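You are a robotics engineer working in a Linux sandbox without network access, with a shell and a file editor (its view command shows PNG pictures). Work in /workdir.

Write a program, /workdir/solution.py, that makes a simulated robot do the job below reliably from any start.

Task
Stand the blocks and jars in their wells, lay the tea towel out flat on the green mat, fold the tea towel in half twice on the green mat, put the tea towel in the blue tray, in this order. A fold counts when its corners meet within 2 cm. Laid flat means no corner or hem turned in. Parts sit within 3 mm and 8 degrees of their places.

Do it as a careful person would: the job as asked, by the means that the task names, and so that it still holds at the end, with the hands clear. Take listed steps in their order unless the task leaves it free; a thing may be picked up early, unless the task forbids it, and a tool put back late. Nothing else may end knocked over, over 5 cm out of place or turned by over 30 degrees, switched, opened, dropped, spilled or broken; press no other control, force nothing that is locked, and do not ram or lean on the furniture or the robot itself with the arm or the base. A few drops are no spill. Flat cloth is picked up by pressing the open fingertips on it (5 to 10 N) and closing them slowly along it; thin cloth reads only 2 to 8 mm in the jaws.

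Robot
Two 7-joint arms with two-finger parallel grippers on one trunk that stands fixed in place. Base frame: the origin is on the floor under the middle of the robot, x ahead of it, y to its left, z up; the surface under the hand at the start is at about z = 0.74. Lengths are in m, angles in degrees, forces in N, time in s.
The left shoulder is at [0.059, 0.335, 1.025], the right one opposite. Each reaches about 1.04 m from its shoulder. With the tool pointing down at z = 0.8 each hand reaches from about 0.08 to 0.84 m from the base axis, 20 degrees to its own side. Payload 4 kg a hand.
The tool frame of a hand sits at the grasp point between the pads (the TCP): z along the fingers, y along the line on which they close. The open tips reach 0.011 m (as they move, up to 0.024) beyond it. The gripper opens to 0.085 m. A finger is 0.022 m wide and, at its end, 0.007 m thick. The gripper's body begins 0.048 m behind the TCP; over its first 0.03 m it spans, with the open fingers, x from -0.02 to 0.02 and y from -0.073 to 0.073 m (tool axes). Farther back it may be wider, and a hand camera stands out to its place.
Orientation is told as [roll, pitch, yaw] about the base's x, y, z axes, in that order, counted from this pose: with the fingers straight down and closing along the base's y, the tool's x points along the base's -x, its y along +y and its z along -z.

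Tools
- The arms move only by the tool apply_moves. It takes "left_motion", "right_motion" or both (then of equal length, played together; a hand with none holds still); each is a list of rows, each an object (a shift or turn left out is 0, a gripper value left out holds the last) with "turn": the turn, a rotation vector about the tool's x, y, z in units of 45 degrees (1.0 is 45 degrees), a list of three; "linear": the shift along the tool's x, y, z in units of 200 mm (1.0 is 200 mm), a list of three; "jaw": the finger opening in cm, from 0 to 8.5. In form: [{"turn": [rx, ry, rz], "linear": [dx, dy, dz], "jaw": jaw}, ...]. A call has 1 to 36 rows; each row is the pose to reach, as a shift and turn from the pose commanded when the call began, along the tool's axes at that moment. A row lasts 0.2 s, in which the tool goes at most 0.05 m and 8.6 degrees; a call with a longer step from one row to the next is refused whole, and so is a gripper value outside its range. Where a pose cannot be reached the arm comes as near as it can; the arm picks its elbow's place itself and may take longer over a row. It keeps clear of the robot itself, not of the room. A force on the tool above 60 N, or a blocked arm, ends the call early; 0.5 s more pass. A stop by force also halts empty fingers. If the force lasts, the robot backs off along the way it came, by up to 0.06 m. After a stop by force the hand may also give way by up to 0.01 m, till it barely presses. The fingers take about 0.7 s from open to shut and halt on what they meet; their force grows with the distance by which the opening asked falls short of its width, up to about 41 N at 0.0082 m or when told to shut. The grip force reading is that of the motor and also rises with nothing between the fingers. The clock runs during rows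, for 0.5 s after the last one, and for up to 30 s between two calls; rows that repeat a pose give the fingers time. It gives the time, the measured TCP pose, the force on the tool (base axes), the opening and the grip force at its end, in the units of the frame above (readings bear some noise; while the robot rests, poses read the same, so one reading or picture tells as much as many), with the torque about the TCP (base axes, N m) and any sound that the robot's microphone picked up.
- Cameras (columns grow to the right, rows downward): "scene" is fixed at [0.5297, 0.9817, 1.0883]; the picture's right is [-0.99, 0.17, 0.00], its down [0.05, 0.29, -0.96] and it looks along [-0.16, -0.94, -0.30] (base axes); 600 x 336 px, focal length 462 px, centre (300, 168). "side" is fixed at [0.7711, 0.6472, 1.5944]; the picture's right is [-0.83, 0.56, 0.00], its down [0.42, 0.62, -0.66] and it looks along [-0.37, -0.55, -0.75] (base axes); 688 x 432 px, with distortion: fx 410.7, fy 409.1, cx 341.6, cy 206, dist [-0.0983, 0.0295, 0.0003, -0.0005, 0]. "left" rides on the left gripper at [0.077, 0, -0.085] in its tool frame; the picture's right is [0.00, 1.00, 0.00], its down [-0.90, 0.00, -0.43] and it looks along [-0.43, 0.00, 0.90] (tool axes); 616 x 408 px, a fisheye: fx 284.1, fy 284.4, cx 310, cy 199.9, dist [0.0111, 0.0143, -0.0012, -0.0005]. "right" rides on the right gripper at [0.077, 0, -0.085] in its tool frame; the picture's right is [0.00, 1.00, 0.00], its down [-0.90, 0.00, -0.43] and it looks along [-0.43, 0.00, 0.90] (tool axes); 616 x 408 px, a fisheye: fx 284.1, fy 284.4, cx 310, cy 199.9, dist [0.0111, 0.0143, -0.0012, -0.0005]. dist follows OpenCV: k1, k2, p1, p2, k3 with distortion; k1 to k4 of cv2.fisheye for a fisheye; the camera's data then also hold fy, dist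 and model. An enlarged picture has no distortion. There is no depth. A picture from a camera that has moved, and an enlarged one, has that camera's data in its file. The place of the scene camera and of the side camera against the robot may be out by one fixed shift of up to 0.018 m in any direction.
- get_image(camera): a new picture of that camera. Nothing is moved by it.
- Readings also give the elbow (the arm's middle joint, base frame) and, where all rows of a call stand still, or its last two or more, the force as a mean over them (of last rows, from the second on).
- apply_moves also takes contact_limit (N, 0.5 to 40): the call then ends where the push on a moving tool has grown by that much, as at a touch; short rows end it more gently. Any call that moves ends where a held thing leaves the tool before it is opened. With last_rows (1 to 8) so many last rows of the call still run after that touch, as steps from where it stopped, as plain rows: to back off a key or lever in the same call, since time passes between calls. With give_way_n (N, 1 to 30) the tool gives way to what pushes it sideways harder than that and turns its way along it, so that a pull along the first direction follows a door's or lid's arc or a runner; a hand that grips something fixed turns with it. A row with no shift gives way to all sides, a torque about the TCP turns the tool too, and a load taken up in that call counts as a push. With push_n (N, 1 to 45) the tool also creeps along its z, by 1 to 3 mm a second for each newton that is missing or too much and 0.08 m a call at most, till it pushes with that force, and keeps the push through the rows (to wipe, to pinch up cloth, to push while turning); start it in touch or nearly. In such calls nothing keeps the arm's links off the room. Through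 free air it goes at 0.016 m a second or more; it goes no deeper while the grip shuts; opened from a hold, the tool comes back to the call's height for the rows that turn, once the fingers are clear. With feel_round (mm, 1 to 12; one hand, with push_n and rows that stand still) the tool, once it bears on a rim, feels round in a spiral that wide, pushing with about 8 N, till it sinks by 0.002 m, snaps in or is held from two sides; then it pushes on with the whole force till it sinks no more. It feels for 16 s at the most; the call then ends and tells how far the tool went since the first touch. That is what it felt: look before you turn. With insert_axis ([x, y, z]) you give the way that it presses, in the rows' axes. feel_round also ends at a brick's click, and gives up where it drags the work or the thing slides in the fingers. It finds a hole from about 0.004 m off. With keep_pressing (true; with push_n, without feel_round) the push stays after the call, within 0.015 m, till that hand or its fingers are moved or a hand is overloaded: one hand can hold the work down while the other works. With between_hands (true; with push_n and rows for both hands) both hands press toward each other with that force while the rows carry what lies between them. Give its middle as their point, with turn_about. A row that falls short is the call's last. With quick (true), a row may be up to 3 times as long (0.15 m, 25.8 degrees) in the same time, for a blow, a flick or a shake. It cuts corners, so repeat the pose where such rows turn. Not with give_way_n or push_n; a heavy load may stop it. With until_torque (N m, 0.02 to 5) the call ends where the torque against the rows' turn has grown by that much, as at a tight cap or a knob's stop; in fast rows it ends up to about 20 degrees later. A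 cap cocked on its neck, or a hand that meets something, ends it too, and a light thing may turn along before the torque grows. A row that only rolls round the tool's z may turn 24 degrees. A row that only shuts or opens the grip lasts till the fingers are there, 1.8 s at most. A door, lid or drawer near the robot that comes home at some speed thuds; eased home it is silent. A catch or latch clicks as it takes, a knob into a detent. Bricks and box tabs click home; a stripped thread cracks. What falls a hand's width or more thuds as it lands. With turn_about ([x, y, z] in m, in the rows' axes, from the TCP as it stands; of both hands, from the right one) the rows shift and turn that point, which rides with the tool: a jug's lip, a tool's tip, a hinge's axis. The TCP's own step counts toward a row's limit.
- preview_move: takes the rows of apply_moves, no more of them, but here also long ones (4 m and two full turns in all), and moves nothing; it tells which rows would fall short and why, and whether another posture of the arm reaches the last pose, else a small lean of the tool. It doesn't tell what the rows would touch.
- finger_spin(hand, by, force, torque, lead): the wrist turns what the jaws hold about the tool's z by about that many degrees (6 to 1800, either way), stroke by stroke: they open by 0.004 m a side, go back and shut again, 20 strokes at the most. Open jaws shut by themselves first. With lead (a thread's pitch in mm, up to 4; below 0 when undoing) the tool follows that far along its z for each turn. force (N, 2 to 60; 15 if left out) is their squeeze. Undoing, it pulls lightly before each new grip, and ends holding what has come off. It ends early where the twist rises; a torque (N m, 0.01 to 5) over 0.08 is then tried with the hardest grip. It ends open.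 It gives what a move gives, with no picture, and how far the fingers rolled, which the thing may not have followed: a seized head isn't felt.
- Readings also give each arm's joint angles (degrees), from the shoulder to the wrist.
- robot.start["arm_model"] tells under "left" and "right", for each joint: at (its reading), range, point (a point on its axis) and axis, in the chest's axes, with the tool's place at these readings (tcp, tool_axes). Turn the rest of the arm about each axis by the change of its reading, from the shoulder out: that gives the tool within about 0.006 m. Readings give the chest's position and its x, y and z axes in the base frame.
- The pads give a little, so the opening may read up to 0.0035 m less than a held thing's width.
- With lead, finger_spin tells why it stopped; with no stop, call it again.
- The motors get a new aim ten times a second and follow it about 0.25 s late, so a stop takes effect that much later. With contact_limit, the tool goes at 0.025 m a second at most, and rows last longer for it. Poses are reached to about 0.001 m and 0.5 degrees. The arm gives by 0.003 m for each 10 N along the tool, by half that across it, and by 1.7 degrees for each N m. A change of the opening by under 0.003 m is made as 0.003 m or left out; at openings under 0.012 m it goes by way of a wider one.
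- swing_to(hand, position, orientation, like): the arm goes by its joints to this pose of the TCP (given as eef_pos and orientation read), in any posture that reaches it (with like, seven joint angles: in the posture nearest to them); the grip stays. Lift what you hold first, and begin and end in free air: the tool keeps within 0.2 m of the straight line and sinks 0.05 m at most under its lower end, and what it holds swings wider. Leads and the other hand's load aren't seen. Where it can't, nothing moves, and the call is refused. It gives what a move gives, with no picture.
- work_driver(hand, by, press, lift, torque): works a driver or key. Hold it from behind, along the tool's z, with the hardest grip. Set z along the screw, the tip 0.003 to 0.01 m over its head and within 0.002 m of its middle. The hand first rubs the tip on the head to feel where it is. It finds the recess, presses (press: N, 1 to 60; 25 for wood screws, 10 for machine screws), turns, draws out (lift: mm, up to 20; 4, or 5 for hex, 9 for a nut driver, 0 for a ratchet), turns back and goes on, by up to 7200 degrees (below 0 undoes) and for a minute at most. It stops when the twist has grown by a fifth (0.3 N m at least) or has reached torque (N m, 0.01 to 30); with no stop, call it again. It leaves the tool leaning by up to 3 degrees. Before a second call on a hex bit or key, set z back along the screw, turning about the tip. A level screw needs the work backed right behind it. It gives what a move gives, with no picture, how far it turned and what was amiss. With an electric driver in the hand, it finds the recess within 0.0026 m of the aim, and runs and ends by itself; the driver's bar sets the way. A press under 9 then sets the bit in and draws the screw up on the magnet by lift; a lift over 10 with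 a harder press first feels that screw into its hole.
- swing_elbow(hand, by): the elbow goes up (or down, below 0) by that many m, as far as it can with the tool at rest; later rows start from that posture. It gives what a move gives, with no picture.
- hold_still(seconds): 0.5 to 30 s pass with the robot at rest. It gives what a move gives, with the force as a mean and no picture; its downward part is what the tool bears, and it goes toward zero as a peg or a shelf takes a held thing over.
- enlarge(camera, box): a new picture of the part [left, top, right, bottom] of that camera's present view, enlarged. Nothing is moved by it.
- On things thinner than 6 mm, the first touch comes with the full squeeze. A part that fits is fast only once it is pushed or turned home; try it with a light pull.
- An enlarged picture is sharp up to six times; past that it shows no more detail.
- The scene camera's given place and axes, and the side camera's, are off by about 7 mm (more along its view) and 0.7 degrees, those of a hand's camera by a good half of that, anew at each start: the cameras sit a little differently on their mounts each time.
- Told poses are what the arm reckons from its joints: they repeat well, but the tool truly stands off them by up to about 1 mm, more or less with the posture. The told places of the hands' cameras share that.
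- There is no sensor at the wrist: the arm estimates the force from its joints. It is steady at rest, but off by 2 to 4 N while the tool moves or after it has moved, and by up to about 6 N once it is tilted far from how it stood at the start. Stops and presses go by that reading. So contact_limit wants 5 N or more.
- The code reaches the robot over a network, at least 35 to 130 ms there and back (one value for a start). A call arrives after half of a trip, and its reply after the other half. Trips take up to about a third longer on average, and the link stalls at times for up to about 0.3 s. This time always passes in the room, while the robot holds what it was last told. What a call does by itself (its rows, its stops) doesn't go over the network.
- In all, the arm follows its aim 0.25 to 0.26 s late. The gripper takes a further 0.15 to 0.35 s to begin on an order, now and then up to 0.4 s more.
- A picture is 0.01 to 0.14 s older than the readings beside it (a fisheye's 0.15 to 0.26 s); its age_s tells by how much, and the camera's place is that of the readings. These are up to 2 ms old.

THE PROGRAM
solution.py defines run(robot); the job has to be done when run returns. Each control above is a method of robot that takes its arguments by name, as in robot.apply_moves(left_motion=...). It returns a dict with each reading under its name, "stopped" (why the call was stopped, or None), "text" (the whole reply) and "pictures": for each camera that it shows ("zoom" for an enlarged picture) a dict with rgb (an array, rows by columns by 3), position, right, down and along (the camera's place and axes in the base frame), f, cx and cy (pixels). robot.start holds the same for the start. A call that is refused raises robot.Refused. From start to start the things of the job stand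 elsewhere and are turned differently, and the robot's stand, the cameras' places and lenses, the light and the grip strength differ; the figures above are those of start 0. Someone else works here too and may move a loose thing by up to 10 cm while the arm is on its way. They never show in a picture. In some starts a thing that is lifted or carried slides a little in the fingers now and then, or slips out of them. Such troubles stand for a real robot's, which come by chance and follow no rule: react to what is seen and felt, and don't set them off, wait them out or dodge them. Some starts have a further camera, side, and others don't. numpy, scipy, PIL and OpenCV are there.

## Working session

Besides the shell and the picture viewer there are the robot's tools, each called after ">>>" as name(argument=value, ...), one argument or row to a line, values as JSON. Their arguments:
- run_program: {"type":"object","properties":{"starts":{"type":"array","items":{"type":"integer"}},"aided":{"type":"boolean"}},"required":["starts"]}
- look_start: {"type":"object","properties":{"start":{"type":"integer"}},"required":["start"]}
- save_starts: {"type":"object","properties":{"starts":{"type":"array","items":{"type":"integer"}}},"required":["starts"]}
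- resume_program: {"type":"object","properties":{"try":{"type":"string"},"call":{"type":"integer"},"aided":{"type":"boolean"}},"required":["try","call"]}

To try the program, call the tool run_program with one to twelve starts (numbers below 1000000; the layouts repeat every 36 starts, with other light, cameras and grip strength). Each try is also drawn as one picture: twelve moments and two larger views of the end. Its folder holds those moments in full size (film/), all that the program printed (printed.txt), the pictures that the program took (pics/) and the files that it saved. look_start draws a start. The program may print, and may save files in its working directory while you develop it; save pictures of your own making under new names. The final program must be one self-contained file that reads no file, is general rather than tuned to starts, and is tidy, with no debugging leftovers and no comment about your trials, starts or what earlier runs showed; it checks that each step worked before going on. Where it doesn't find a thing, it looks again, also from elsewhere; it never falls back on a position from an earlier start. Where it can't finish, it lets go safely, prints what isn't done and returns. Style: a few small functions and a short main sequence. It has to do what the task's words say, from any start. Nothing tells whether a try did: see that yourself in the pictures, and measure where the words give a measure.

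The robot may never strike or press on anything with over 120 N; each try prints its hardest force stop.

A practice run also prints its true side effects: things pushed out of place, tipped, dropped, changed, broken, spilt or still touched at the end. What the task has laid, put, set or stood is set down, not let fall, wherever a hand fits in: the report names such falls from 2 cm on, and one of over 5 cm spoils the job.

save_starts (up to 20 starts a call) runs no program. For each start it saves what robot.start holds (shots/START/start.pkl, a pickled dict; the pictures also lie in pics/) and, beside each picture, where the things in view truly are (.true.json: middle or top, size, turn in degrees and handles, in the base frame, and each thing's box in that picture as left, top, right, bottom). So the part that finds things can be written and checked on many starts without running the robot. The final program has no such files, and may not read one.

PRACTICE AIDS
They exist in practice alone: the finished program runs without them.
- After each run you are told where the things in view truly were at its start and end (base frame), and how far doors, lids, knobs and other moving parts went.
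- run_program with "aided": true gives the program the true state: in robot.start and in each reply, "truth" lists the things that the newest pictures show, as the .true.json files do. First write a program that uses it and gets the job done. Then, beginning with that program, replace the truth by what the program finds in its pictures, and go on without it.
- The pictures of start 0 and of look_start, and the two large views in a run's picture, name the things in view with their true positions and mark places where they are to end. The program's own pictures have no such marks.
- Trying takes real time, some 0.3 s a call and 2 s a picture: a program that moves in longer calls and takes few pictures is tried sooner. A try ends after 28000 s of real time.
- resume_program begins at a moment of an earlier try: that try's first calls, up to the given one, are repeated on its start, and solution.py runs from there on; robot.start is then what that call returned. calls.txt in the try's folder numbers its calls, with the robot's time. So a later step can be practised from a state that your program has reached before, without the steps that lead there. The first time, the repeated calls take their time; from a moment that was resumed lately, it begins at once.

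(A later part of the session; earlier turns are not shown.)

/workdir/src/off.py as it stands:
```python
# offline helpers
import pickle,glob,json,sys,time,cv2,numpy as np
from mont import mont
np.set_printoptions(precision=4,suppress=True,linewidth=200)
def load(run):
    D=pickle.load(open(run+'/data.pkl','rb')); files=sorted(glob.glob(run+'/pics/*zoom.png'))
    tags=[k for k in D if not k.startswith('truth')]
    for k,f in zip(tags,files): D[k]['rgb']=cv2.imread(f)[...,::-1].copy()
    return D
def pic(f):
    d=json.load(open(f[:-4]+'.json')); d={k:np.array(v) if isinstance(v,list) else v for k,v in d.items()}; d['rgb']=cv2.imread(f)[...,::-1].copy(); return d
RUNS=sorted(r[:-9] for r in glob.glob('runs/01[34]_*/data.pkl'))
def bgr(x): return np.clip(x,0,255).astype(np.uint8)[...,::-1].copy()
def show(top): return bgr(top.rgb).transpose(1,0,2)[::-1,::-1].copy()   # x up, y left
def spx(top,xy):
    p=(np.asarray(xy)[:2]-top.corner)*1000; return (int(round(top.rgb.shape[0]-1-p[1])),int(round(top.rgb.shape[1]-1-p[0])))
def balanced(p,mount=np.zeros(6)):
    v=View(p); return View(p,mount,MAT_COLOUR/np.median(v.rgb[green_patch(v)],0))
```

```bash
cd /workdir; ls; wc -l src/*.py; cat build.sh lib.sh; cat src/core.py
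```

```text
build.sh
last.sh
lib.sh
mont.py
pics
rows.py
runs
shots
solution.py
src
start0
tl.sh
v
  243 src/core.py
   50 src/dev.py
  107 src/dev0.py
   14 src/e1.py
   28 src/e2.py
   43 src/e3.py
    8 src/e4.py
   17 src/e5.py
   18 src/off.py
  251 src/seeing.py
  419 src/towel.py
  250 src/vision.py
   20 src/x.py
 1468 total
cd /workdir; cat src/core.py src/vision.py $(ls src/parts.py 2>/dev/null) src/towel.py src/dev.py src/$1.py > solution.py; python3 -c "import solution" 2>&1 | grep -v "getcwd\|START\|int()" | tail -3; python3 -m pyflakes solution.py 2>/dev/null | head
cd /workdir; cat src/core.py src/vision.py src/seeing.py $(ls src/parts.py 2>/dev/null) src/towel.py > /tmp/lib.py; echo "def log(*a): print(*a)" >> /tmp/lib.py; cat src/off.py >> /tmp/lib.py
cat >> /tmp/lib.py <<'F'
def draw(view,things,im=None,z=1):
    im=bgr(view.rgb) if im is None else im
    im[view.clear<0.5]//=2
    im=cv2.resize(im,None,fx=z,fy=z,interpolation=cv2.INTER_CUBIC)
    for t in things:
        _,_,px,n=t.model.sighted(view,t.axes[None],t.place[None])
        for p,q in zip((px+0.5)*z-0.5,n):
            d=left_of(q)*1.5*z**0.5; cv2.line(im,tuple(np.int32((p-d)*16).tolist()),tuple(np.int32((p+d)*16).tolist()),(255,0,0),1,cv2.LINE_AA,4)
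    return im
def oview(d,C): return View(d,*C,hand_boxes(pose_from(d['tool'],d['axes'],0),WIDE)[:4])
F
"""Seat the printing blocks and ink jars, then flatten the tea towel, fold it twice and put it in the tray."""
from dataclasses import dataclass, field, replace
from itertools import product

import cv2
import numpy as np
from scipy import ndimage
from scipy.optimize import least_squares
from scipy.spatial.transform import Rotation

HANDS = ("left", "right")
SIDE = {"left": 1, "right": -1}
OTHER = {"left": "right", "right": "left"}
SHOULDER = {"left": np.array([0.06, 0.33, 1.025]), "right": np.array([0.06, -0.33, 1.025])}
UPPER_ARM, FOREARM, HAND_LENGTH = 0.4208, 0.3143, 0.3095
FINGERS_DOWN = np.diag([-1.0, 1.0, -1.0])
UP = np.array([0.0, 0.0, 1.0])
TABLE_Z = 0.74
FREE_Z = 0.90
WIDE = 0.085


class Trouble(Exception):
    """A step did not work out."""


# ---------------------------------------------------------------- geometry

def unit(v):
    return np.asarray(v, float) / max(np.linalg.norm(v), 1e-12)


def heading(v):
    return float(np.degrees(np.arctan2(v[1], v[0])))


def direction(degrees):
    return np.array([np.cos(np.radians(degrees)), np.sin(np.radians(degrees))])


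def left_of(v):
    return np.array([-v[1], v[0]])


def at(xy, z):
    return np.array([xy[0], xy[1], z])


def wrap(angle, period=360.0):
    return (angle + period / 2) % period - period / 2


def turn(rotation_vector):
    return Rotation.from_rotvec(rotation_vector).as_matrix()


def about_z(degrees):
    return turn(UP * np.radians(degrees))


def leaning(lean):
    """The turn that swings the downward direction toward `lean` (x, y), by its length in degrees."""
    return turn(np.radians([lean[1], -lean[0], 0.0]))


def lean_of(downward):
    return unit(downward[:2]) * np.degrees(np.arccos(np.clip(-unit(downward)[2], -1, 1)))


# ---------------------------------------------------------------- the arms

@dataclass
class Pose:
    """A tool pose. The yaw is not wrapped, so a move between two poses winds the wrist the intended way."""
    pos: np.ndarray
    yaw: float
    lean: np.ndarray = field(default_factory=lambda: np.zeros(2))
    jaw: float = None

    @property
    def axes(self):
        return leaning(self.lean) @ about_z(self.yaw) @ FINGERS_DOWN

    def moved(self, shift, **changes):
        return replace(self, pos=self.pos + shift, **changes)

    def toward(self, other, share):
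        return Pose(self.pos + (other.pos - self.pos) * share, self.yaw + (other.yaw - self.yaw) * share,
                    self.lean + (other.lean - self.lean) * share, other.jaw)


def pose_from(pos, axes, near_yaw):
    lean = lean_of(axes[:, 2])
    yaw = heading((leaning(lean).T @ axes @ FINGERS_DOWN)[:, 0])
    return Pose(np.array(pos, float), near_yaw + wrap(yaw - near_yaw), lean)


def easy_yaw(hand, pos, yaw, period=180.0, near=None):
    """Of the yaws equal to `yaw` modulo `period`, one well inside the wrist's range (the nearest to `near`)."""
    middle = heading(np.asarray(pos)[:2] - SHOULDER[hand][:2]) - 180
    options = middle + wrap(yaw - middle, period) + period * np.arange(-6, 7)
    options = options[np.abs(options - middle) <= max(150, period / 2)]
    return float(options[np.argmin(np.abs(options - (middle if near is None else near)))])


def posture(hand, pose):
    """The wrist's distance from the shoulder and rough joint angles for a pose, with the elbow up."""
    to_wrist = pose.pos - HAND_LENGTH * pose.axes[:, 2] - SHOULDER[hand]
    span, azimuth = np.linalg.norm(to_wrist), heading(to_wrist)
    shoulder_angle, wrist_angle = (np.degrees(np.arccos(np.clip((a * a + span * span - b * b) / (2 * a * span), -1, 1)))
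                                   for a, b in ((UPPER_ARM, FOREARM), (FOREARM, UPPER_ARM)))
    upper_arm = np.degrees(np.arccos(to_wrist[2] / span)) - shoulder_angle
    elbow = shoulder_angle + wrist_angle
    forearm = at(direction(azimuth) * np.sin(np.radians(upper_arm + elbow)), np.cos(np.radians(upper_arm + elbow)))
    wrist = np.degrees(np.arccos(np.clip(forearm @ pose.axes[:, 2], -1, 1)))
    return span, [-SIDE[hand] * azimuth, upper_arm, 0.0, elbow, 0.0, wrist, SIDE[hand] * (azimuth - 180 - pose.yaw)]


def arm_margin(hand, pose):
    """How far, roughly in degrees, the joints stay from their awkward ends; below 0 the pose is out of easy reach."""
    span, joints = posture(hand, pose)
    return min((0.712 - span) * 400, (span - 0.262) * 400, joints[1] - 6, 112 - joints[5])


def reachable(hand, pose, way=None):
    """The pose, with the fingers leaning as far as its reach needs: along `way`, or else in line with the shoulder."""
    way = unit((pose.pos - SHOULDER[hand])[:2] if way is None else way)
    options = (replace(pose, lean=pose.lean + way * extra) for extra in sorted(range(-50, 62), key=abs))
    return max(options, key=lambda option: min(arm_margin(hand, option), 0))


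def tip_reach(opening):
    """How far the fingertips reach beyond the tool's point."""
    return 0.025 - 0.014 * (opening / WIDE) ** 2.6


def hand_boxes(pose, opening):
    """The corners of boxes round the two pads, the two fingers, the gripper's body and its camera."""
    tip, half = tip_reach(opening), opening / 2
    spans = [((-0.0115, 0.0115), (side * half, side * (half + 0.008)), (tip - 0.04, tip)) for side in (1, -1)]
    spans += [((-0.013, 0.013), (side * half, side * (half + 0.022)), (tip - 0.07, tip - 0.022)) for side in (1, -1)]
    spans += [((-0.035, 0.035), (-0.06, 0.06), (-0.16, -0.05)), ((0.05, 0.105), (-0.03, 0.03), (-0.13, -0.07))]
    return np.array([list(product(*span)) for span in spans]) @ pose.axes.T + pose.pos


class Arms:
    """The robot with its latest readings, driven by poses in the base frame."""

    def __init__(self, robot):
        self.robot = robot
        self.reading = robot.start
        self.yaw = {hand: 0.0 for hand in HANDS}

    def pose(self, hand):
        axes = Rotation.from_euler("xyz", self.reading[hand + "_orientation"], degrees=True).as_matrix()
        return pose_from(self.reading[hand + "_eef_pos"], axes @ FINGERS_DOWN, self.yaw[hand])

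    def width(self, hand):
        return self.reading[hand + "_width"]

    def force(self, hand):
        return np.array(self.reading[hand + "_ft_force"])

    def rest(self, seconds=0.5):
        self.reading = self.robot.hold_still(seconds=seconds)

    def play(self, paths, **options):
        """Runs one call of rows through the given poses; tells why it was stopped, if it was."""
        motions = {}
        for hand, path in paths.items():
            start = self.pose(hand)
            motions[hand + "_motion"] = [self.row(start, pose) for pose in path]
        self.reading = self.robot.apply_moves(**motions, **options)
        for hand, path in paths.items():
            self.yaw[hand] = min(path, key=lambda pose: np.linalg.norm(pose.axes - self.pose(hand).axes)).yaw
        return self.reading["stopped"]

    @staticmethod
    def row(start, pose):
        row = {"linear": (start.axes.T @ (pose.pos - start.pos) / 0.2).tolist(),
               "turn": (Rotation.from_matrix(start.axes.T @ pose.axes).as_rotvec() / (np.pi / 4)).tolist()}
        if pose.jaw is not None:
            row["jaw"] = float(np.clip(pose.jaw, 0, WIDE) * 100)
        return row

    def move(self, goals, step=0.045, **options):
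        """Takes each hand through its poses in step with the other; tells why it was stopped, if it was."""
        legs = {hand: [self.pose(hand)] + (goal if isinstance(goal, list) else [goal]) for hand, goal in goals.items()}
        paths = {hand: [] for hand in legs}
        for i in range(1, max(map(len, legs.values()))):
            ends = {hand: (leg[min(i, len(leg)) - 1], leg[min(i, len(leg) - 1)]) for hand, leg in legs.items()}
            count = max(self.rows_between(a, b, step) for a, b in ends.values())
            for hand, (a, b) in ends.items():
                paths[hand] += [a.toward(b, (k + 1) / count) for k in range(count)]
        total = len(next(iter(paths.values())))
        size = int(np.ceil(total / np.ceil(total / 36)))
        for first in range(0, total, size):
            part = {hand: path[first:first + size] for hand, path in paths.items()}
            stopped = self.play(part, **options)
            if stopped:
                return stopped
            if any(self.rows_between(self.pose(hand), path[-1], 0.012, 4.0) > 1 for hand, path in part.items()):
                return "fell short"
        return None

    @staticmethod
    def rows_between(a, b, step, degrees=8.2):
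        angle = np.hypot(b.yaw - a.yaw, np.linalg.norm(b.lean - a.lean))
        stretch = 1 + 0.3 * np.sin(np.radians(max(np.linalg.norm(a.lean), np.linalg.norm(b.lean)) / 2))
        return max(1, int(np.ceil(np.linalg.norm(b.pos - a.pos) / step)), int(np.ceil(angle * stretch / degrees)))

    def go(self, goals, **options):
        """A move that has to arrive."""
        stopped = self.move(goals, **options)
        if stopped == "fell short":
            last = {hand: goal[-1] if isinstance(goal, list) else goal for hand, goal in goals.items()}
            stopped = self.move(last, **options)
        if stopped:
            raise Trouble(f"the arm did not arrive ({stopped})")

    def swing(self, hand, pose):
        """Takes a hand through free air to a pose, joint by joint, and leaves its elbow up."""
        angles = Rotation.from_matrix(pose.axes @ FINGERS_DOWN).as_euler("xyz", degrees=True)
        try:
            self.reading = self.robot.swing_to(hand=hand, position=pose.pos.tolist(), orientation=angles.tolist(),
                                               like=[float(angle) for angle in posture(hand, pose)[1]])
        except self.robot.Refused:
            return self.go({hand: pose})
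        self.yaw[hand] = pose.yaw
        if self.reading["stopped"]:
            raise Trouble(f"the arm did not arrive ({self.reading['stopped']})")

    def travel(self, hand, pose):
        """Takes a hand up, across in free air and down to a pose."""
        here = self.pose(hand)
        if here.pos[2] < FREE_Z - 0.01:
            self.go({hand: reachable(hand, replace(here, pos=at(here.pos, FREE_Z)))})
        self.swing(hand, reachable(hand, replace(pose, pos=at(pose.pos, max(pose.pos[2], FREE_Z)))))
        if pose.pos[2] < FREE_Z or (pose.jaw is not None and abs(pose.jaw - self.width(hand)) > 0.003):
            self.go({hand: pose})

    def set_jaws(self, widths):
        self.play({hand: [replace(self.pose(hand), jaw=width)] * 2 for hand, width in widths.items()})
```

```bash
cd /workdir; cat src/vision.py src/seeing.py
```

```text
# ---------------------------------------------------------------- pictures

MAT_SIZE = np.array([0.37, 0.54])
MAT_COLOUR = np.array([95.0, 140.0, 116.0])
EDGE_FLOOR = 0.035


def sample(image, pixels):
    """The image's values at pixel positions (any shape, the last axis being column and row); 0 outside."""
    flat = np.asarray(pixels, np.float32).reshape(-1, 2)
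    padded = np.concatenate([flat, np.zeros((1024 - len(flat) % 1024, 2), np.float32)]).reshape(-1, 1024, 2)
    values = cv2.remap(image, padded, None, cv2.INTER_LINEAR)
    return values.reshape((-1,) + image.shape[2:])[:len(flat)].reshape(np.shape(pixels)[:-1] + image.shape[2:])


def softened(errors, scale):
    """Errors for a least-squares fit in which those far over `scale` count for little."""
    return np.sign(errors) * scale * np.sqrt(np.log1p((errors / scale) ** 2))


def tints(rgb):
    """Red and blue against green, on a log scale and counted from the mat's colour."""
    level = np.log((rgb + 2.0) / (MAT_COLOUR + 2.0))
    return level[..., 0] - level[..., 1], level[..., 2] - level[..., 1]


def largest(mask):
    labels, count = ndimage.label(mask)
    return labels == 1 + np.argmax(np.bincount(labels.ravel())[1:]) if count else mask


def opened(mask, size):
    disc = cv2.getStructuringElement(cv2.MORPH_ELLIPSE, (size, size))
    return cv2.morphologyEx(mask.astype(np.uint8), cv2.MORPH_OPEN, disc) > 0


def outline(mask):
    contours, _ = cv2.findContours(mask.astype(np.uint8), cv2.RETR_EXTERNAL, cv2.CHAIN_APPROX_NONE)
    return max(contours, key=len)[:, 0].astype(float)


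def doubled(vectors):
    """Vectors with twice their angle and the square of their length, so that opposite ones agree."""
    x, y = np.moveaxis(vectors, -1, 0)
    return np.stack([x * x - y * y, 2 * x * y], -1)


class View:
    """An enlarged picture and its camera, corrected for how that truly sits on the hand."""

    def __init__(self, picture, mount=np.zeros(6), gain=np.ones(3), fingers=()):
        self.picture = picture
        self.rgb = picture["rgb"].astype(np.float32) * np.float32(gain)
        self.focus, self.middle = picture["f"], np.array([picture["cx"], picture["cy"]]) - 0.5
        self.remount(mount)
        self.clear = np.pad(np.ones(np.array(self.rgb.shape[:2]) - 8, np.float32), 4)
        for corners in fingers:
            cv2.fillConvexPoly(self.clear, cv2.convexHull(np.int32(self.project(corners).clip(-5000, 5000))), 0.0)
        level = np.log(cv2.GaussianBlur(self.rgb, (0, 0), 1.0) + 8.0)
        self.slopes = np.dstack(np.gradient(level, axis=(1, 0)))
        self.fields = {}

    def edges(self, blur):
        """The picture's edges as doubled normals, all of about the same strength, spread over some pixels."""
        if blur not in self.fields:
            slopes = np.stack([self.slopes[..., :3], self.slopes[..., 3:]], -1)
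            power = (slopes ** 2).sum((2, 3))
            field = doubled(slopes).sum(2) / (EDGE_FLOOR ** 2 + 0.5 * (power + cv2.dilate(power, np.ones((3, 3)))))[..., None]
            self.fields[blur] = cv2.GaussianBlur(field, (0, 0), blur) * np.hypot(1, blur / 1.5)
        return self.fields[blur]

    def rings(self, radius):
        """For each pixel, how much of a circle of that radius round it is an edge."""
        span = np.arange(-int(radius) - 3, int(radius) + 4)
        offsets = np.dstack(np.meshgrid(span, span))
        distance = np.linalg.norm(offsets, axis=2, keepdims=True) + 1e-6
        ring = np.exp(-(distance - radius) ** 2)
        kernel = np.float32(doubled(offsets / distance) * ring / ring.sum())
        return sum(cv2.filter2D(self.edges(1.5)[..., k], -1, kernel[..., k]) for k in (0, 1))

    def pixels_at(self, points):
        """Pixels to the metre at the points' distance."""
        return self.focus / np.maximum((points - self.origin) @ self.axes[:, 2], 0.02)

    def remount(self, mount):
        told = np.column_stack([self.picture[key] for key in ("right", "down", "along")])
        self.axes, self.origin = told @ turn(mount[:3]), self.picture["position"] + told @ mount[3:]

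    def project(self, points):
        local = (points - self.origin) @ self.axes
        return local[..., :2] / np.maximum(local[..., 2:], 1e-3) * self.focus + self.middle

    def on_level(self, pixels, z):
        """Where the rays through the pixels meet the level z."""
        rays = np.insert((pixels - self.middle) / self.focus, 2, 1.0, axis=-1) @ self.axes.T
        return self.origin + rays * (z - self.origin[2]) / np.minimum(rays[..., 2:], -1e-3)


def green_patch(view):
    """The mat's pixels in a picture that is not yet colour-balanced."""
    red, green, blue = np.moveaxis(cv2.GaussianBlur(view.rgb, (0, 0), 1.5), -1, 0)
    return largest(opened((green > 1.15 * red) & (green > 1.04 * blue) & (green > 35), 5))


def mat_border(view):
    """Pixel positions, to a fraction, where the mat borders on the bare table."""
    smooth = cv2.GaussianBlur(view.rgb, (0, 0), 1.0)
    redness = smooth[..., 0] - 0.96 * smooth[..., 1]
    slope = np.dstack(np.gradient(redness)[::-1])
    points = outline(largest(opened(redness < 0, 5) & (tints(smooth)[1] < 0.2)))[::3]
    for _ in range(2):
        rise = sample(slope, points)
        points = points - np.clip(rise * (sample(redness, points) / (1 + (rise ** 2).sum(1)))[:, None], -1, 1)
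    beyond = sample(smooth, points + 4 * rise / (1e-3 + np.linalg.norm(rise, axis=1, keepdims=True)))
    red, blue = tints(beyond)
    return points[(np.abs(red - 0.56) < 0.12) & (blue < 0) & (beyond[:, 1] > 80)]


def fit_mount(views, mat, doubt):
    """The camera's offset on its hand, and the mat's place within `doubt`, that make all views agree on the mat."""
    borders = [mat_border(view) for view in views]
    guess = np.array([0.0] * 6 + [*mat.middle, mat.turn])
    leeway = np.array([0.008] * 3 + [0.005] * 3 + [doubt, doubt, 200 * doubt])

    def gaps(values):
        for view, border in zip(views, borders):
            view.remount(values[:6])
            local = (view.on_level(border, TABLE_Z) - at(values[6:8], 0)) @ about_z(values[8])
            yield (np.abs(local[:, :2]) - MAT_SIZE / 2).max(1)

    def misfit(values, scale):
        return np.concatenate([softened(gap, scale) / 0.004 for gap in gaps(values)] + [(values - guess) / leeway])

    values = guess
    for scale in (0.01, 0.002, 0.001):
        values = least_squares(misfit, values, args=(scale,), x_scale=leeway).x
    log('CAL', np.degrees(values[:3]), values[3:], np.median(np.abs(np.concatenate(list(gaps(values))))))
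    return values[:6], Mat(values[6:8], values[8])


class TopView:
    """A picture laid out on a level: one pixel to the millimetre, columns along x and rows along y."""

    def __init__(self, view, middle, size, z=TABLE_Z + 0.002):
        self.corner = np.asarray(middle)[:2] - np.asarray(size) / 2
        columns, rows = (np.arange(int(side * 1000)) for side in size)
        self.xy = self.place(np.dstack(np.meshgrid(columns, rows)))
        self.rgb = sample(view.rgb, view.project(np.insert(self.xy, 2, z, axis=2)))

    def place(self, pixels):
        return self.corner + np.asarray(pixels) / 1000

    def read(self, image, xy):
        return sample(image.astype(np.float32), (np.asarray(xy) - self.corner) * 1000)


@dataclass
class Mat:
    middle: np.ndarray
    turn: float = 0.0

    @property
    def ahead(self):
        return direction(self.turn)

    @property
    def left(self):
        return direction(self.turn + 90)

    def place(self, ahead=0.0, left=0.0):
        return self.middle + ahead * self.ahead + left * self.left

    def local(self, xy):
        return (xy - self.middle) @ np.column_stack([self.ahead, self.left])


class Eye:
    """The camera on a hand."""

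    def __init__(self, arms, hand):
        self.arms, self.hand, self.mount, self.gain = arms, hand, np.zeros(6), np.ones(3)
        self.lens, tool = arms.robot.start["pictures"][hand], arms.pose(hand)
        self.place = tool.axes.T @ (self.lens["position"] - tool.pos)
        self.axes = tool.axes.T @ np.column_stack([self.lens[key] for key in ("right", "down", "along")])

    def picture(self, target, half_angle):
        """An enlarged view round a point, from where the hand is."""
        tool = self.arms.pose(self.hand)
        ray = self.axes.T @ (tool.axes.T @ (target - tool.pos) - self.place)
        pixel = [self.lens["cx"], self.lens["cy"]] + self.lens["f"] * np.arccos(unit(ray)[2]) * unit(ray[:2])
        size, reach = np.array(self.lens["rgb"].shape[1::-1]), self.lens["f"] * np.radians(half_angle)
        box = [*np.clip(pixel - reach, 0, size - 40), *np.clip(pixel + reach, 40, size)]
        picture = self.arms.robot.enlarge(camera=self.hand, box=[int(side) for side in box])["pictures"]["zoom"]
        return View(picture, self.mount, self.gain, hand_boxes(tool, self.arms.width(self.hand))[:4])

    def look(self, target, yaw, distance, half_angle, slant=12.0):
        """Brings the camera to that distance from a point, `slant` degrees off the vertical, and takes a view."""
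        lens = target + distance * at(-direction(yaw) * np.sin(np.radians(slant)), np.cos(np.radians(slant)))
        pose = Pose(lens, easy_yaw(self.hand, lens, yaw, 360), jaw=WIDE)
        self.arms.travel(self.hand, reachable(self.hand, pose.moved(-pose.axes @ self.place)))
        return self.picture(target, half_angle)

    def find_mat(self, spots):
        """Looks at one spot after another till the whole mat shows, and balances the colours on it."""
        spots = [np.array(spot) for spot in spots]
        for _ in range(6):
            view = self.look(at(spots.pop(0), TABLE_Z), -180, 0.42, 42)
            patch = green_patch(view)
            if patch.sum() > 2000:
                rim = view.on_level(outline(patch), TABLE_Z)[:, :2]
                middle, size, angle = cv2.minAreaRect(np.float32(rim * 1000))
                if np.abs(np.sort(size) / 1000 - MAT_SIZE).max() < 0.04:
                    self.gain = MAT_COLOUR / np.median(view.rgb[patch], axis=0)
                    return Mat(np.array(middle) / 1000, wrap(angle, 90))
                spots.insert(0, np.array(middle) / 1000)
            if not spots:
                break
        raise Trouble("the green mat was not found")

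    def calibrate(self, mat, doubt, stations):
        """Learns how the camera truly sits from views of the mat; returns the mat as they show it."""
        views = [self.look(at(mat.place(ahead, left), TABLE_Z), yaw, distance, 38, 18)
                 for ahead, left, yaw, distance in stations]
        self.mount, mat = fit_mount(views, mat, doubt)
        return mat


PARKED = {"left": Pose(np.array([0.45, 0.55, 0.97]), -180.0), "right": Pose(np.array([0.45, -0.40, 0.97]), -180.0)}
STATIONS = {"left": ((0, 0, -180, 0.40), (0, -0.08, -270, 0.36), (0.13, 0.22, -270, 0.25), (0.13, 0.22, -180, 0.25),
                     (0.13, 0.22, -90, 0.25), (0, 0.08, -90, 0.36), (0.05, 0.1, 0, 0.38)),
            "right": ((0, -0.04, -180, 0.38), (0, -0.1, -90, 0.34))}


def park(arms, hand):
    if np.linalg.norm(arms.pose(hand).pos - PARKED[hand].pos) > 0.02:
        arms.travel(hand, PARKED[hand])


def set_up_eyes(arms):
    """Both hand cameras, calibrated on the mat, and the mat."""
    eyes = {hand: Eye(arms, hand) for hand in HANDS}
    park(arms, "right")
    mat = eyes["left"].calibrate(eyes["left"].find_mat([(0.5, 0.1), (0.45, 0.4), (0.45, -0.15)]), 0.02, STATIONS["left"])
    park(arms, "left")
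    eyes["right"].find_mat([mat.middle, mat.place(0, -0.1)])
    eyes["right"].calibrate(mat, 0.00002, STATIONS["right"])
    park(arms, "right")
    return eyes, mat


# ---------------------------------------------------------------- seeing the parts

BASE_HEIGHT, HEAD_HEIGHT, HEAD_RADIUS, JAR_RADIUS, JAR_HEIGHT = 0.014, 0.033, 0.007, 0.012, 0.042
KNOB = ((0.005, 0.016), (0.005, 0.024), (0.007, 0.030), (0.007, 0.0365), (0.0063, 0.0385), (0.0045, 0.0397), (0, 0.04))
HOLDER_SIZE, HOLDER_TOP = np.array([0.15, 0.16]), 0.767
BOARD_SIZE, BOARD_TOP, BOARD_OFFSET = np.array([0.345, 0.19]), 0.749, np.array([-0.085, 0.0])
PLAY = 0.0008


def regular(sides, inradius):
    """A regular polygon with one side square to -x, counter-clockwise."""
    angles = 180 + (np.arange(sides) + 0.5) * 360 / sides
    return direction(angles).T * inradius / np.cos(np.pi / sides)


def oblong(length, width):
    return regular(4, 0.5) * [length, width]


def rim_edges(polygon, z, facing, spacing=0.004):
    """Samples along a level polygon: point, tangent and the normals of the two faces that meet there."""
    for a, b in zip(polygon, np.roll(polygon, -1, axis=0)):
        count, along = max(1, round(np.linalg.norm(b - a) / spacing)), unit(b - a)
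        wall = at(-left_of(along), 0)
        for share in (np.arange(count) + 0.5) / count:
            yield at(a + (b - a) * share, z), at(along, 0), wall, facing * UP if facing else wall


def corner_edges(polygon, heights):
    for before, corner, after in zip(np.roll(polygon, 1, axis=0), polygon, np.roll(polygon, -1, axis=0)):
        for z in heights:
            yield at(corner, z), UP, at(-left_of(unit(corner - before)), 0), at(-left_of(unit(after - corner)), 0)


def turned_surface(profile):
    """Samples of a surface of revolution. They have no tangent and count where they are seen edge-on."""
    for a, b in zip(np.array(profile), np.array(profile[1:])):
        (radius, z), (outward, upward) = (a + b) / 2, -left_of(unit(b - a))
        for radial in direction(np.arange(0, 360, 20)).T:
            yield at(radius * radial, z), np.zeros(3), at(outward * radial, upward), at(outward * radial, upward)


class Model:
    """The edges that a thing shows, as samples in its own frame."""

    def __init__(self, *edges):
        samples = np.array([edge for group in edges for edge in group])
        self.points, self.tangents, self.normals = samples[:, 0], samples[:, 1], samples[:, 2:]
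        self.smooth = ~self.tangents.any(1)

    def sighted(self, view, turns, places):
        """For many poses at once, the samples that the view shows: pose, sample, pixel and the edge's normal."""
        rays = np.einsum("mji,mj->mi", turns, view.origin - places)[:, None] - self.points
        facing = np.einsum("mni,nki->mnk", rays, self.normals).max(2) / np.linalg.norm(rays[:, :1], axis=2)
        pose, index = np.nonzero(np.where(self.smooth, np.abs(facing) < 0.17, facing > 0.05))
        across = np.where(self.smooth[index, None], self.normals[index, 0], np.cross(self.tangents[index], rays[pose, index]))
        pixels = view.project(np.einsum("kij,kj->ki", turns[pose], self.points[index]) + places[pose])
        normals = np.einsum("kij,kj->ki", turns[pose], across) @ view.axes[:, :2]
        shown = sample(view.clear, pixels) > 0.5
        normals /= 1e-12 + np.linalg.norm(normals, axis=1, keepdims=True)
        return pose[shown], index[shown], pixels[shown], normals[shown]

    def support(self, views, turns, places, blur):
        """How well, from 0 to 1, the views' edges bear out each of many poses."""
        total, count = np.zeros(len(places)), np.full(len(places), 10.0)
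        for view in views:
            pose, _, pixels, normals = self.sighted(view, turns, places)
            total += np.bincount(pose, (sample(view.edges(blur), pixels) * doubled(normals)).sum(1), len(places))
            count += np.bincount(pose, minlength=len(places))
        return total / count

    def matches(self, view, axes, place, reach):
        """Samples with the picture's strongest edge within `reach` pixels across: point, pixel, normal, weight."""
        _, index, pixels, normals = self.sighted(view, axes[None], place[None])
        steps = np.linspace(-reach, reach, 21)
        slopes = sample(view.slopes, pixels[:, None] + steps[:, None] * normals[:, None]).reshape(-1, 21, 2, 3)
        strength = np.linalg.norm(np.einsum("nsdc,nd->nsc", slopes, normals), axis=2)
        peaks = (strength[:, 1:-1] >= strength[:, :-2]) & (strength[:, 1:-1] > strength[:, 2:])
        best = 1 + np.argmax(peaks * np.sqrt(strength[:, 1:-1]) * (1 - 0.6 * (steps[1:-1] / reach) ** 2), axis=1)
        rows = np.arange(len(best))
        before, top, after = (strength[rows, best + k] for k in (-1, 0, 1))
        offset = steps[best] + reach / 20 * np.clip((after - before) / np.maximum(2 * top - before - after, 1e-9), -1, 1)
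        weight = peaks.any(1) * top ** 2 / (EDGE_FLOOR ** 2 + (slopes[rows, best] ** 2).sum((1, 2)))
        return self.points[index], pixels + offset[:, None] * normals, normals, weight

    def misfits(self, views, axes, place, reach):
        """A function that gives, for a pose near this one, the distances in pixels to the matching edges."""
        found = [self.matches(view, axes, place, reach * view.pixels_at(place)) for view in views]
        return lambda axes, place: np.concatenate([
            weight * softened(((view.project(points @ axes.T + place) - pixels) * normals).sum(1), 0.2 * reach * view.pixels_at(place))
            for view, (points, pixels, normals, weight) in zip(views, found)])


@dataclass
class Kind:
    """A kind of part: its foot, the turn after which it looks the same, and its wells in the holder's frame."""
    name: str
    foot: np.ndarray
    period: float
    wells: tuple

    def __post_init__(self):
        self.is_jar = len(self.wells) > 1
        if self.is_jar:
            self.model = Model(rim_edges(self.foot, 0, -1), rim_edges(self.foot, 0.033, 0),
                               rim_edges(self.foot * 0.96, JAR_HEIGHT, 1),
                               turned_surface([(JAR_RADIUS, z) for z in np.linspace(0, 0.033, 6)]))
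        else:
            walls = corner_edges(self.foot, (0.005, 0.01)) if self.period > 30 else turned_surface(
                [(0.017, z) for z in (0.002, 0.008, BASE_HEIGHT)])
            self.model = Model(rim_edges(self.foot, 0.001, -1), rim_edges(self.foot, BASE_HEIGHT, 1), walls,
                               turned_surface(KNOB))


KINDS = (Kind("oblong block", oblong(0.042, 0.020), 180, ((-0.042, -0.052),)),
         Kind("square block", regular(4, 0.015), 90, ((-0.048, 0.0),)),
         Kind("round block", regular(16, 0.0167), 22.5, ((-0.048, 0.052),)),
         Kind("six-sided block", regular(6, 0.016), 60, ((0.002, -0.008),)),
         Kind("three-sided block", regular(3, 0.0115), 120, ((-0.0035, 0.045),)),
         Kind("ink jar", regular(12, JAR_RADIUS), 30, ((0.05, 0.03), (0.05, -0.035))))
JAR = KINDS[-1]


def well_rim(kind, well):
    walls = -np.array([left_of(unit(b - a)) for a, b in zip(kind.foot, np.roll(kind.foot, -1, axis=0))])
    both = walls + np.roll(walls, 1, axis=0)
    return kind.foot + well + 2 * PLAY * both / (both ** 2).sum(1, keepdims=True)


def holder_model(wells):
    return Model(rim_edges(oblong(*HOLDER_SIZE), 0, 1, 0.008), *(rim_edges(well_rim(kind, well)[::-1], 0, 1)
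                                                                 for kind, well in wells))


WELLS = [(kind, well) for kind in KINDS for well in kind.wells]


@dataclass
class Thing:
    """A part, or the holder, as it stands: `place` is the middle of a part's foot or of the holder's top."""
    model: Model
    axes: np.ndarray
    place: np.ndarray
    kind: Kind = None

    @property
    def tilt(self):
        return np.degrees(np.arccos(np.clip(self.axes[2, 2], -1, 1)))

    def point(self, local):
        return self.place + np.asarray(local) @ self.axes.T

    def changed(self, change):
        return replace(self, axes=turn(change[3:]) @ self.axes, place=self.place + change[:3])

    def score(self, views):
        return self.model.support(views, self.axes[None], self.place[None], 0.6)[0]

    def fitted(self, views, leeway, reaches=(0.003, 0.002, 0.001, 0.001)):
        """The pose, within the leeway of three shifts and three turns, at which the edges fit the views best."""
        leeway, change = np.array(leeway), np.zeros(6)
        for reach in reaches:
            now = self.changed(change)
            misfits = self.model.misfits(views, now.axes, now.place, reach)

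            def errors(change):
                now = self.changed(change)
                return np.concatenate([misfits(now.axes, now.place), change / leeway])
            change = least_squares(errors, change, x_scale=np.minimum(leeway, [0.001] * 3 + [0.05] * 3), max_nfev=8).x
        return self.changed(change)


LOOSE = (0.004, 0.004, 0.004, 0.3, 0.3, 0.3)
SLIDING = (0.004, 0.004, 0.0002, 0.002, 0.002, 0.3)


def ground(holder, points):
    """The height of the table, the board or the holder under the points."""
    local = ((points - holder.place) @ holder.axes)[..., :2]
    return np.select([(np.abs(local) < HOLDER_SIZE / 2).all(-1), (np.abs(local - BOARD_OFFSET) < BOARD_SIZE / 2).all(-1)],
                     [HOLDER_TOP, BOARD_TOP], TABLE_Z)


def peaks_in(values, grid, apart, count):
    """The grid points of the highest values that lie some way apart."""
    values, grid = values.ravel().copy(), grid.reshape(-1, 3)
    for _ in range(count):
        best = grid[np.argmax(values)]
        yield best, values.max()
        values[np.linalg.norm(grid - best, axis=1) < apart] = -np.inf


def seeds(views, middle, size):
    """Likely places of the blocks' heads, which look round from all sides, and of the jars' orange bodies."""
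    sides = [np.arange(-side / 2, side / 2, 0.002) for side in size]
    grid = np.stack(np.meshgrid(*sides, np.arange(0.007, 0.052, 0.004)), -1) + at(middle, TABLE_Z)
    roundness, colour, count = np.zeros((3,) + grid.shape[:-1])
    for view in views:
        pixels, radius = view.project(grid), HEAD_RADIUS * view.pixels_at(grid)
        shown, radii = sample(view.clear, pixels), np.geomspace(*np.percentile(radius, [2, 98]), 5)
        nearest = np.abs(radius[..., None] - radii).argmin(-1)
        for i, ring in enumerate(radii):
            roundness += shown * (nearest == i) * sample(view.rings(ring), pixels)
        orange = tints(view.rgb)[0] - tints(view.rgb)[1] > 1.55
        colour += shown * sample(cv2.GaussianBlur(np.float32(orange), (0, 0), 0.7 * radii[2]), pixels)
        count += shown
    count = np.maximum(count, 0.7 * len(views))
    return list(peaks_in(roundness / count, grid, 0.015, 9)), list(peaks_in(colour / count, grid, 0.03, 3))


def trial_turns(period):
    """Turns that cover the ways in which a part with this period may stand or lie."""
    leans = [tilt * direction(way) for tilt in (0, 12, 24, 36, 50, 65, 78, 90, 102)
             for way in np.linspace(0, 360, max(1, round(28 * np.sin(np.radians(tilt)))), endpoint=False)]
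    spins = np.array([about_z(spin) for spin in (np.arange(0, period, 12) if period > 30 else [0])])
    return np.concatenate([leaning(lean) @ spins for lean in leans])


def best_pose(kind, seed, views, holder):
    """The pose of a part of this kind, with its head or its body near the seed, that the views bear out best."""
    random, pivot = np.random.default_rng(0), UP * (0.016 if kind.is_jar else HEAD_HEIGHT)
    turns = trial_turns(kind.period)
    middles = np.tile(seed, (len(turns), 1))
    for spread, keep, brood in ((1.0, 12, 20), (0.6, 6, 25), (0.3, 3, 30), (0.0, 1, 1)):
        points = np.einsum("mij,nj->mni", turns, kind.model.points[::3] - pivot) + middles[:, None]
        gaps = (points[..., 2] - ground(holder, points)).min(1)
        if kind.is_jar and spread == 1:
            middles, gaps = middles - gaps[:, None] * UP, 0 * gaps
        near = np.argsort(np.abs(gaps))[:max(40, (np.abs(gaps) < 0.006).sum())]
        turns, middles = turns[near], middles[near]
        scores = kind.model.support(views, turns, middles - turns @ pivot, 1.0 + 1.5 * spread) - 15 * np.abs(gaps[near])
        best = np.repeat(np.argsort(-scores)[:keep], brood)
        noise = random.normal(size=(len(best), 6)) * spread * (np.arange(len(best)) % brood > 0)[:, None]
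        turns, middles = turn(0.09 * noise[:, :3]) @ turns[best], middles[best] + 0.0015 * noise[:, 3:]
    return Thing(kind.model, turns[0], middles[0] - turns[0] @ pivot, kind).fitted(views, LOOSE, (0.002, 0.001))


def parts_in(views, holder, middle, size, kinds):
    """The parts of the given kinds (a kind may be listed twice) that the views show in a region, the surest first."""
    heads, bodies = seeds(views, middle, size)
    found = [best_pose(kind, seed, views, holder) for kind in {kind.name: kind for kind in kinds}.values()
             for seed, strength in (bodies if kind.is_jar else heads) if strength > (0.25 if kind.is_jar else 0.1)]
    parts, wanted = [], [kind.name for kind in kinds]
    for part in sorted(found, key=lambda part: -part.score(views)):
        free = all(np.linalg.norm(part.point(0.012 * UP) - other.point(0.012 * UP)) > 0.018 for other in parts)
        if part.kind.name in wanted and free and part.score(views) > 0.2:
            wanted.remove(part.kind.name)
            parts.append(part)
    return parts
```

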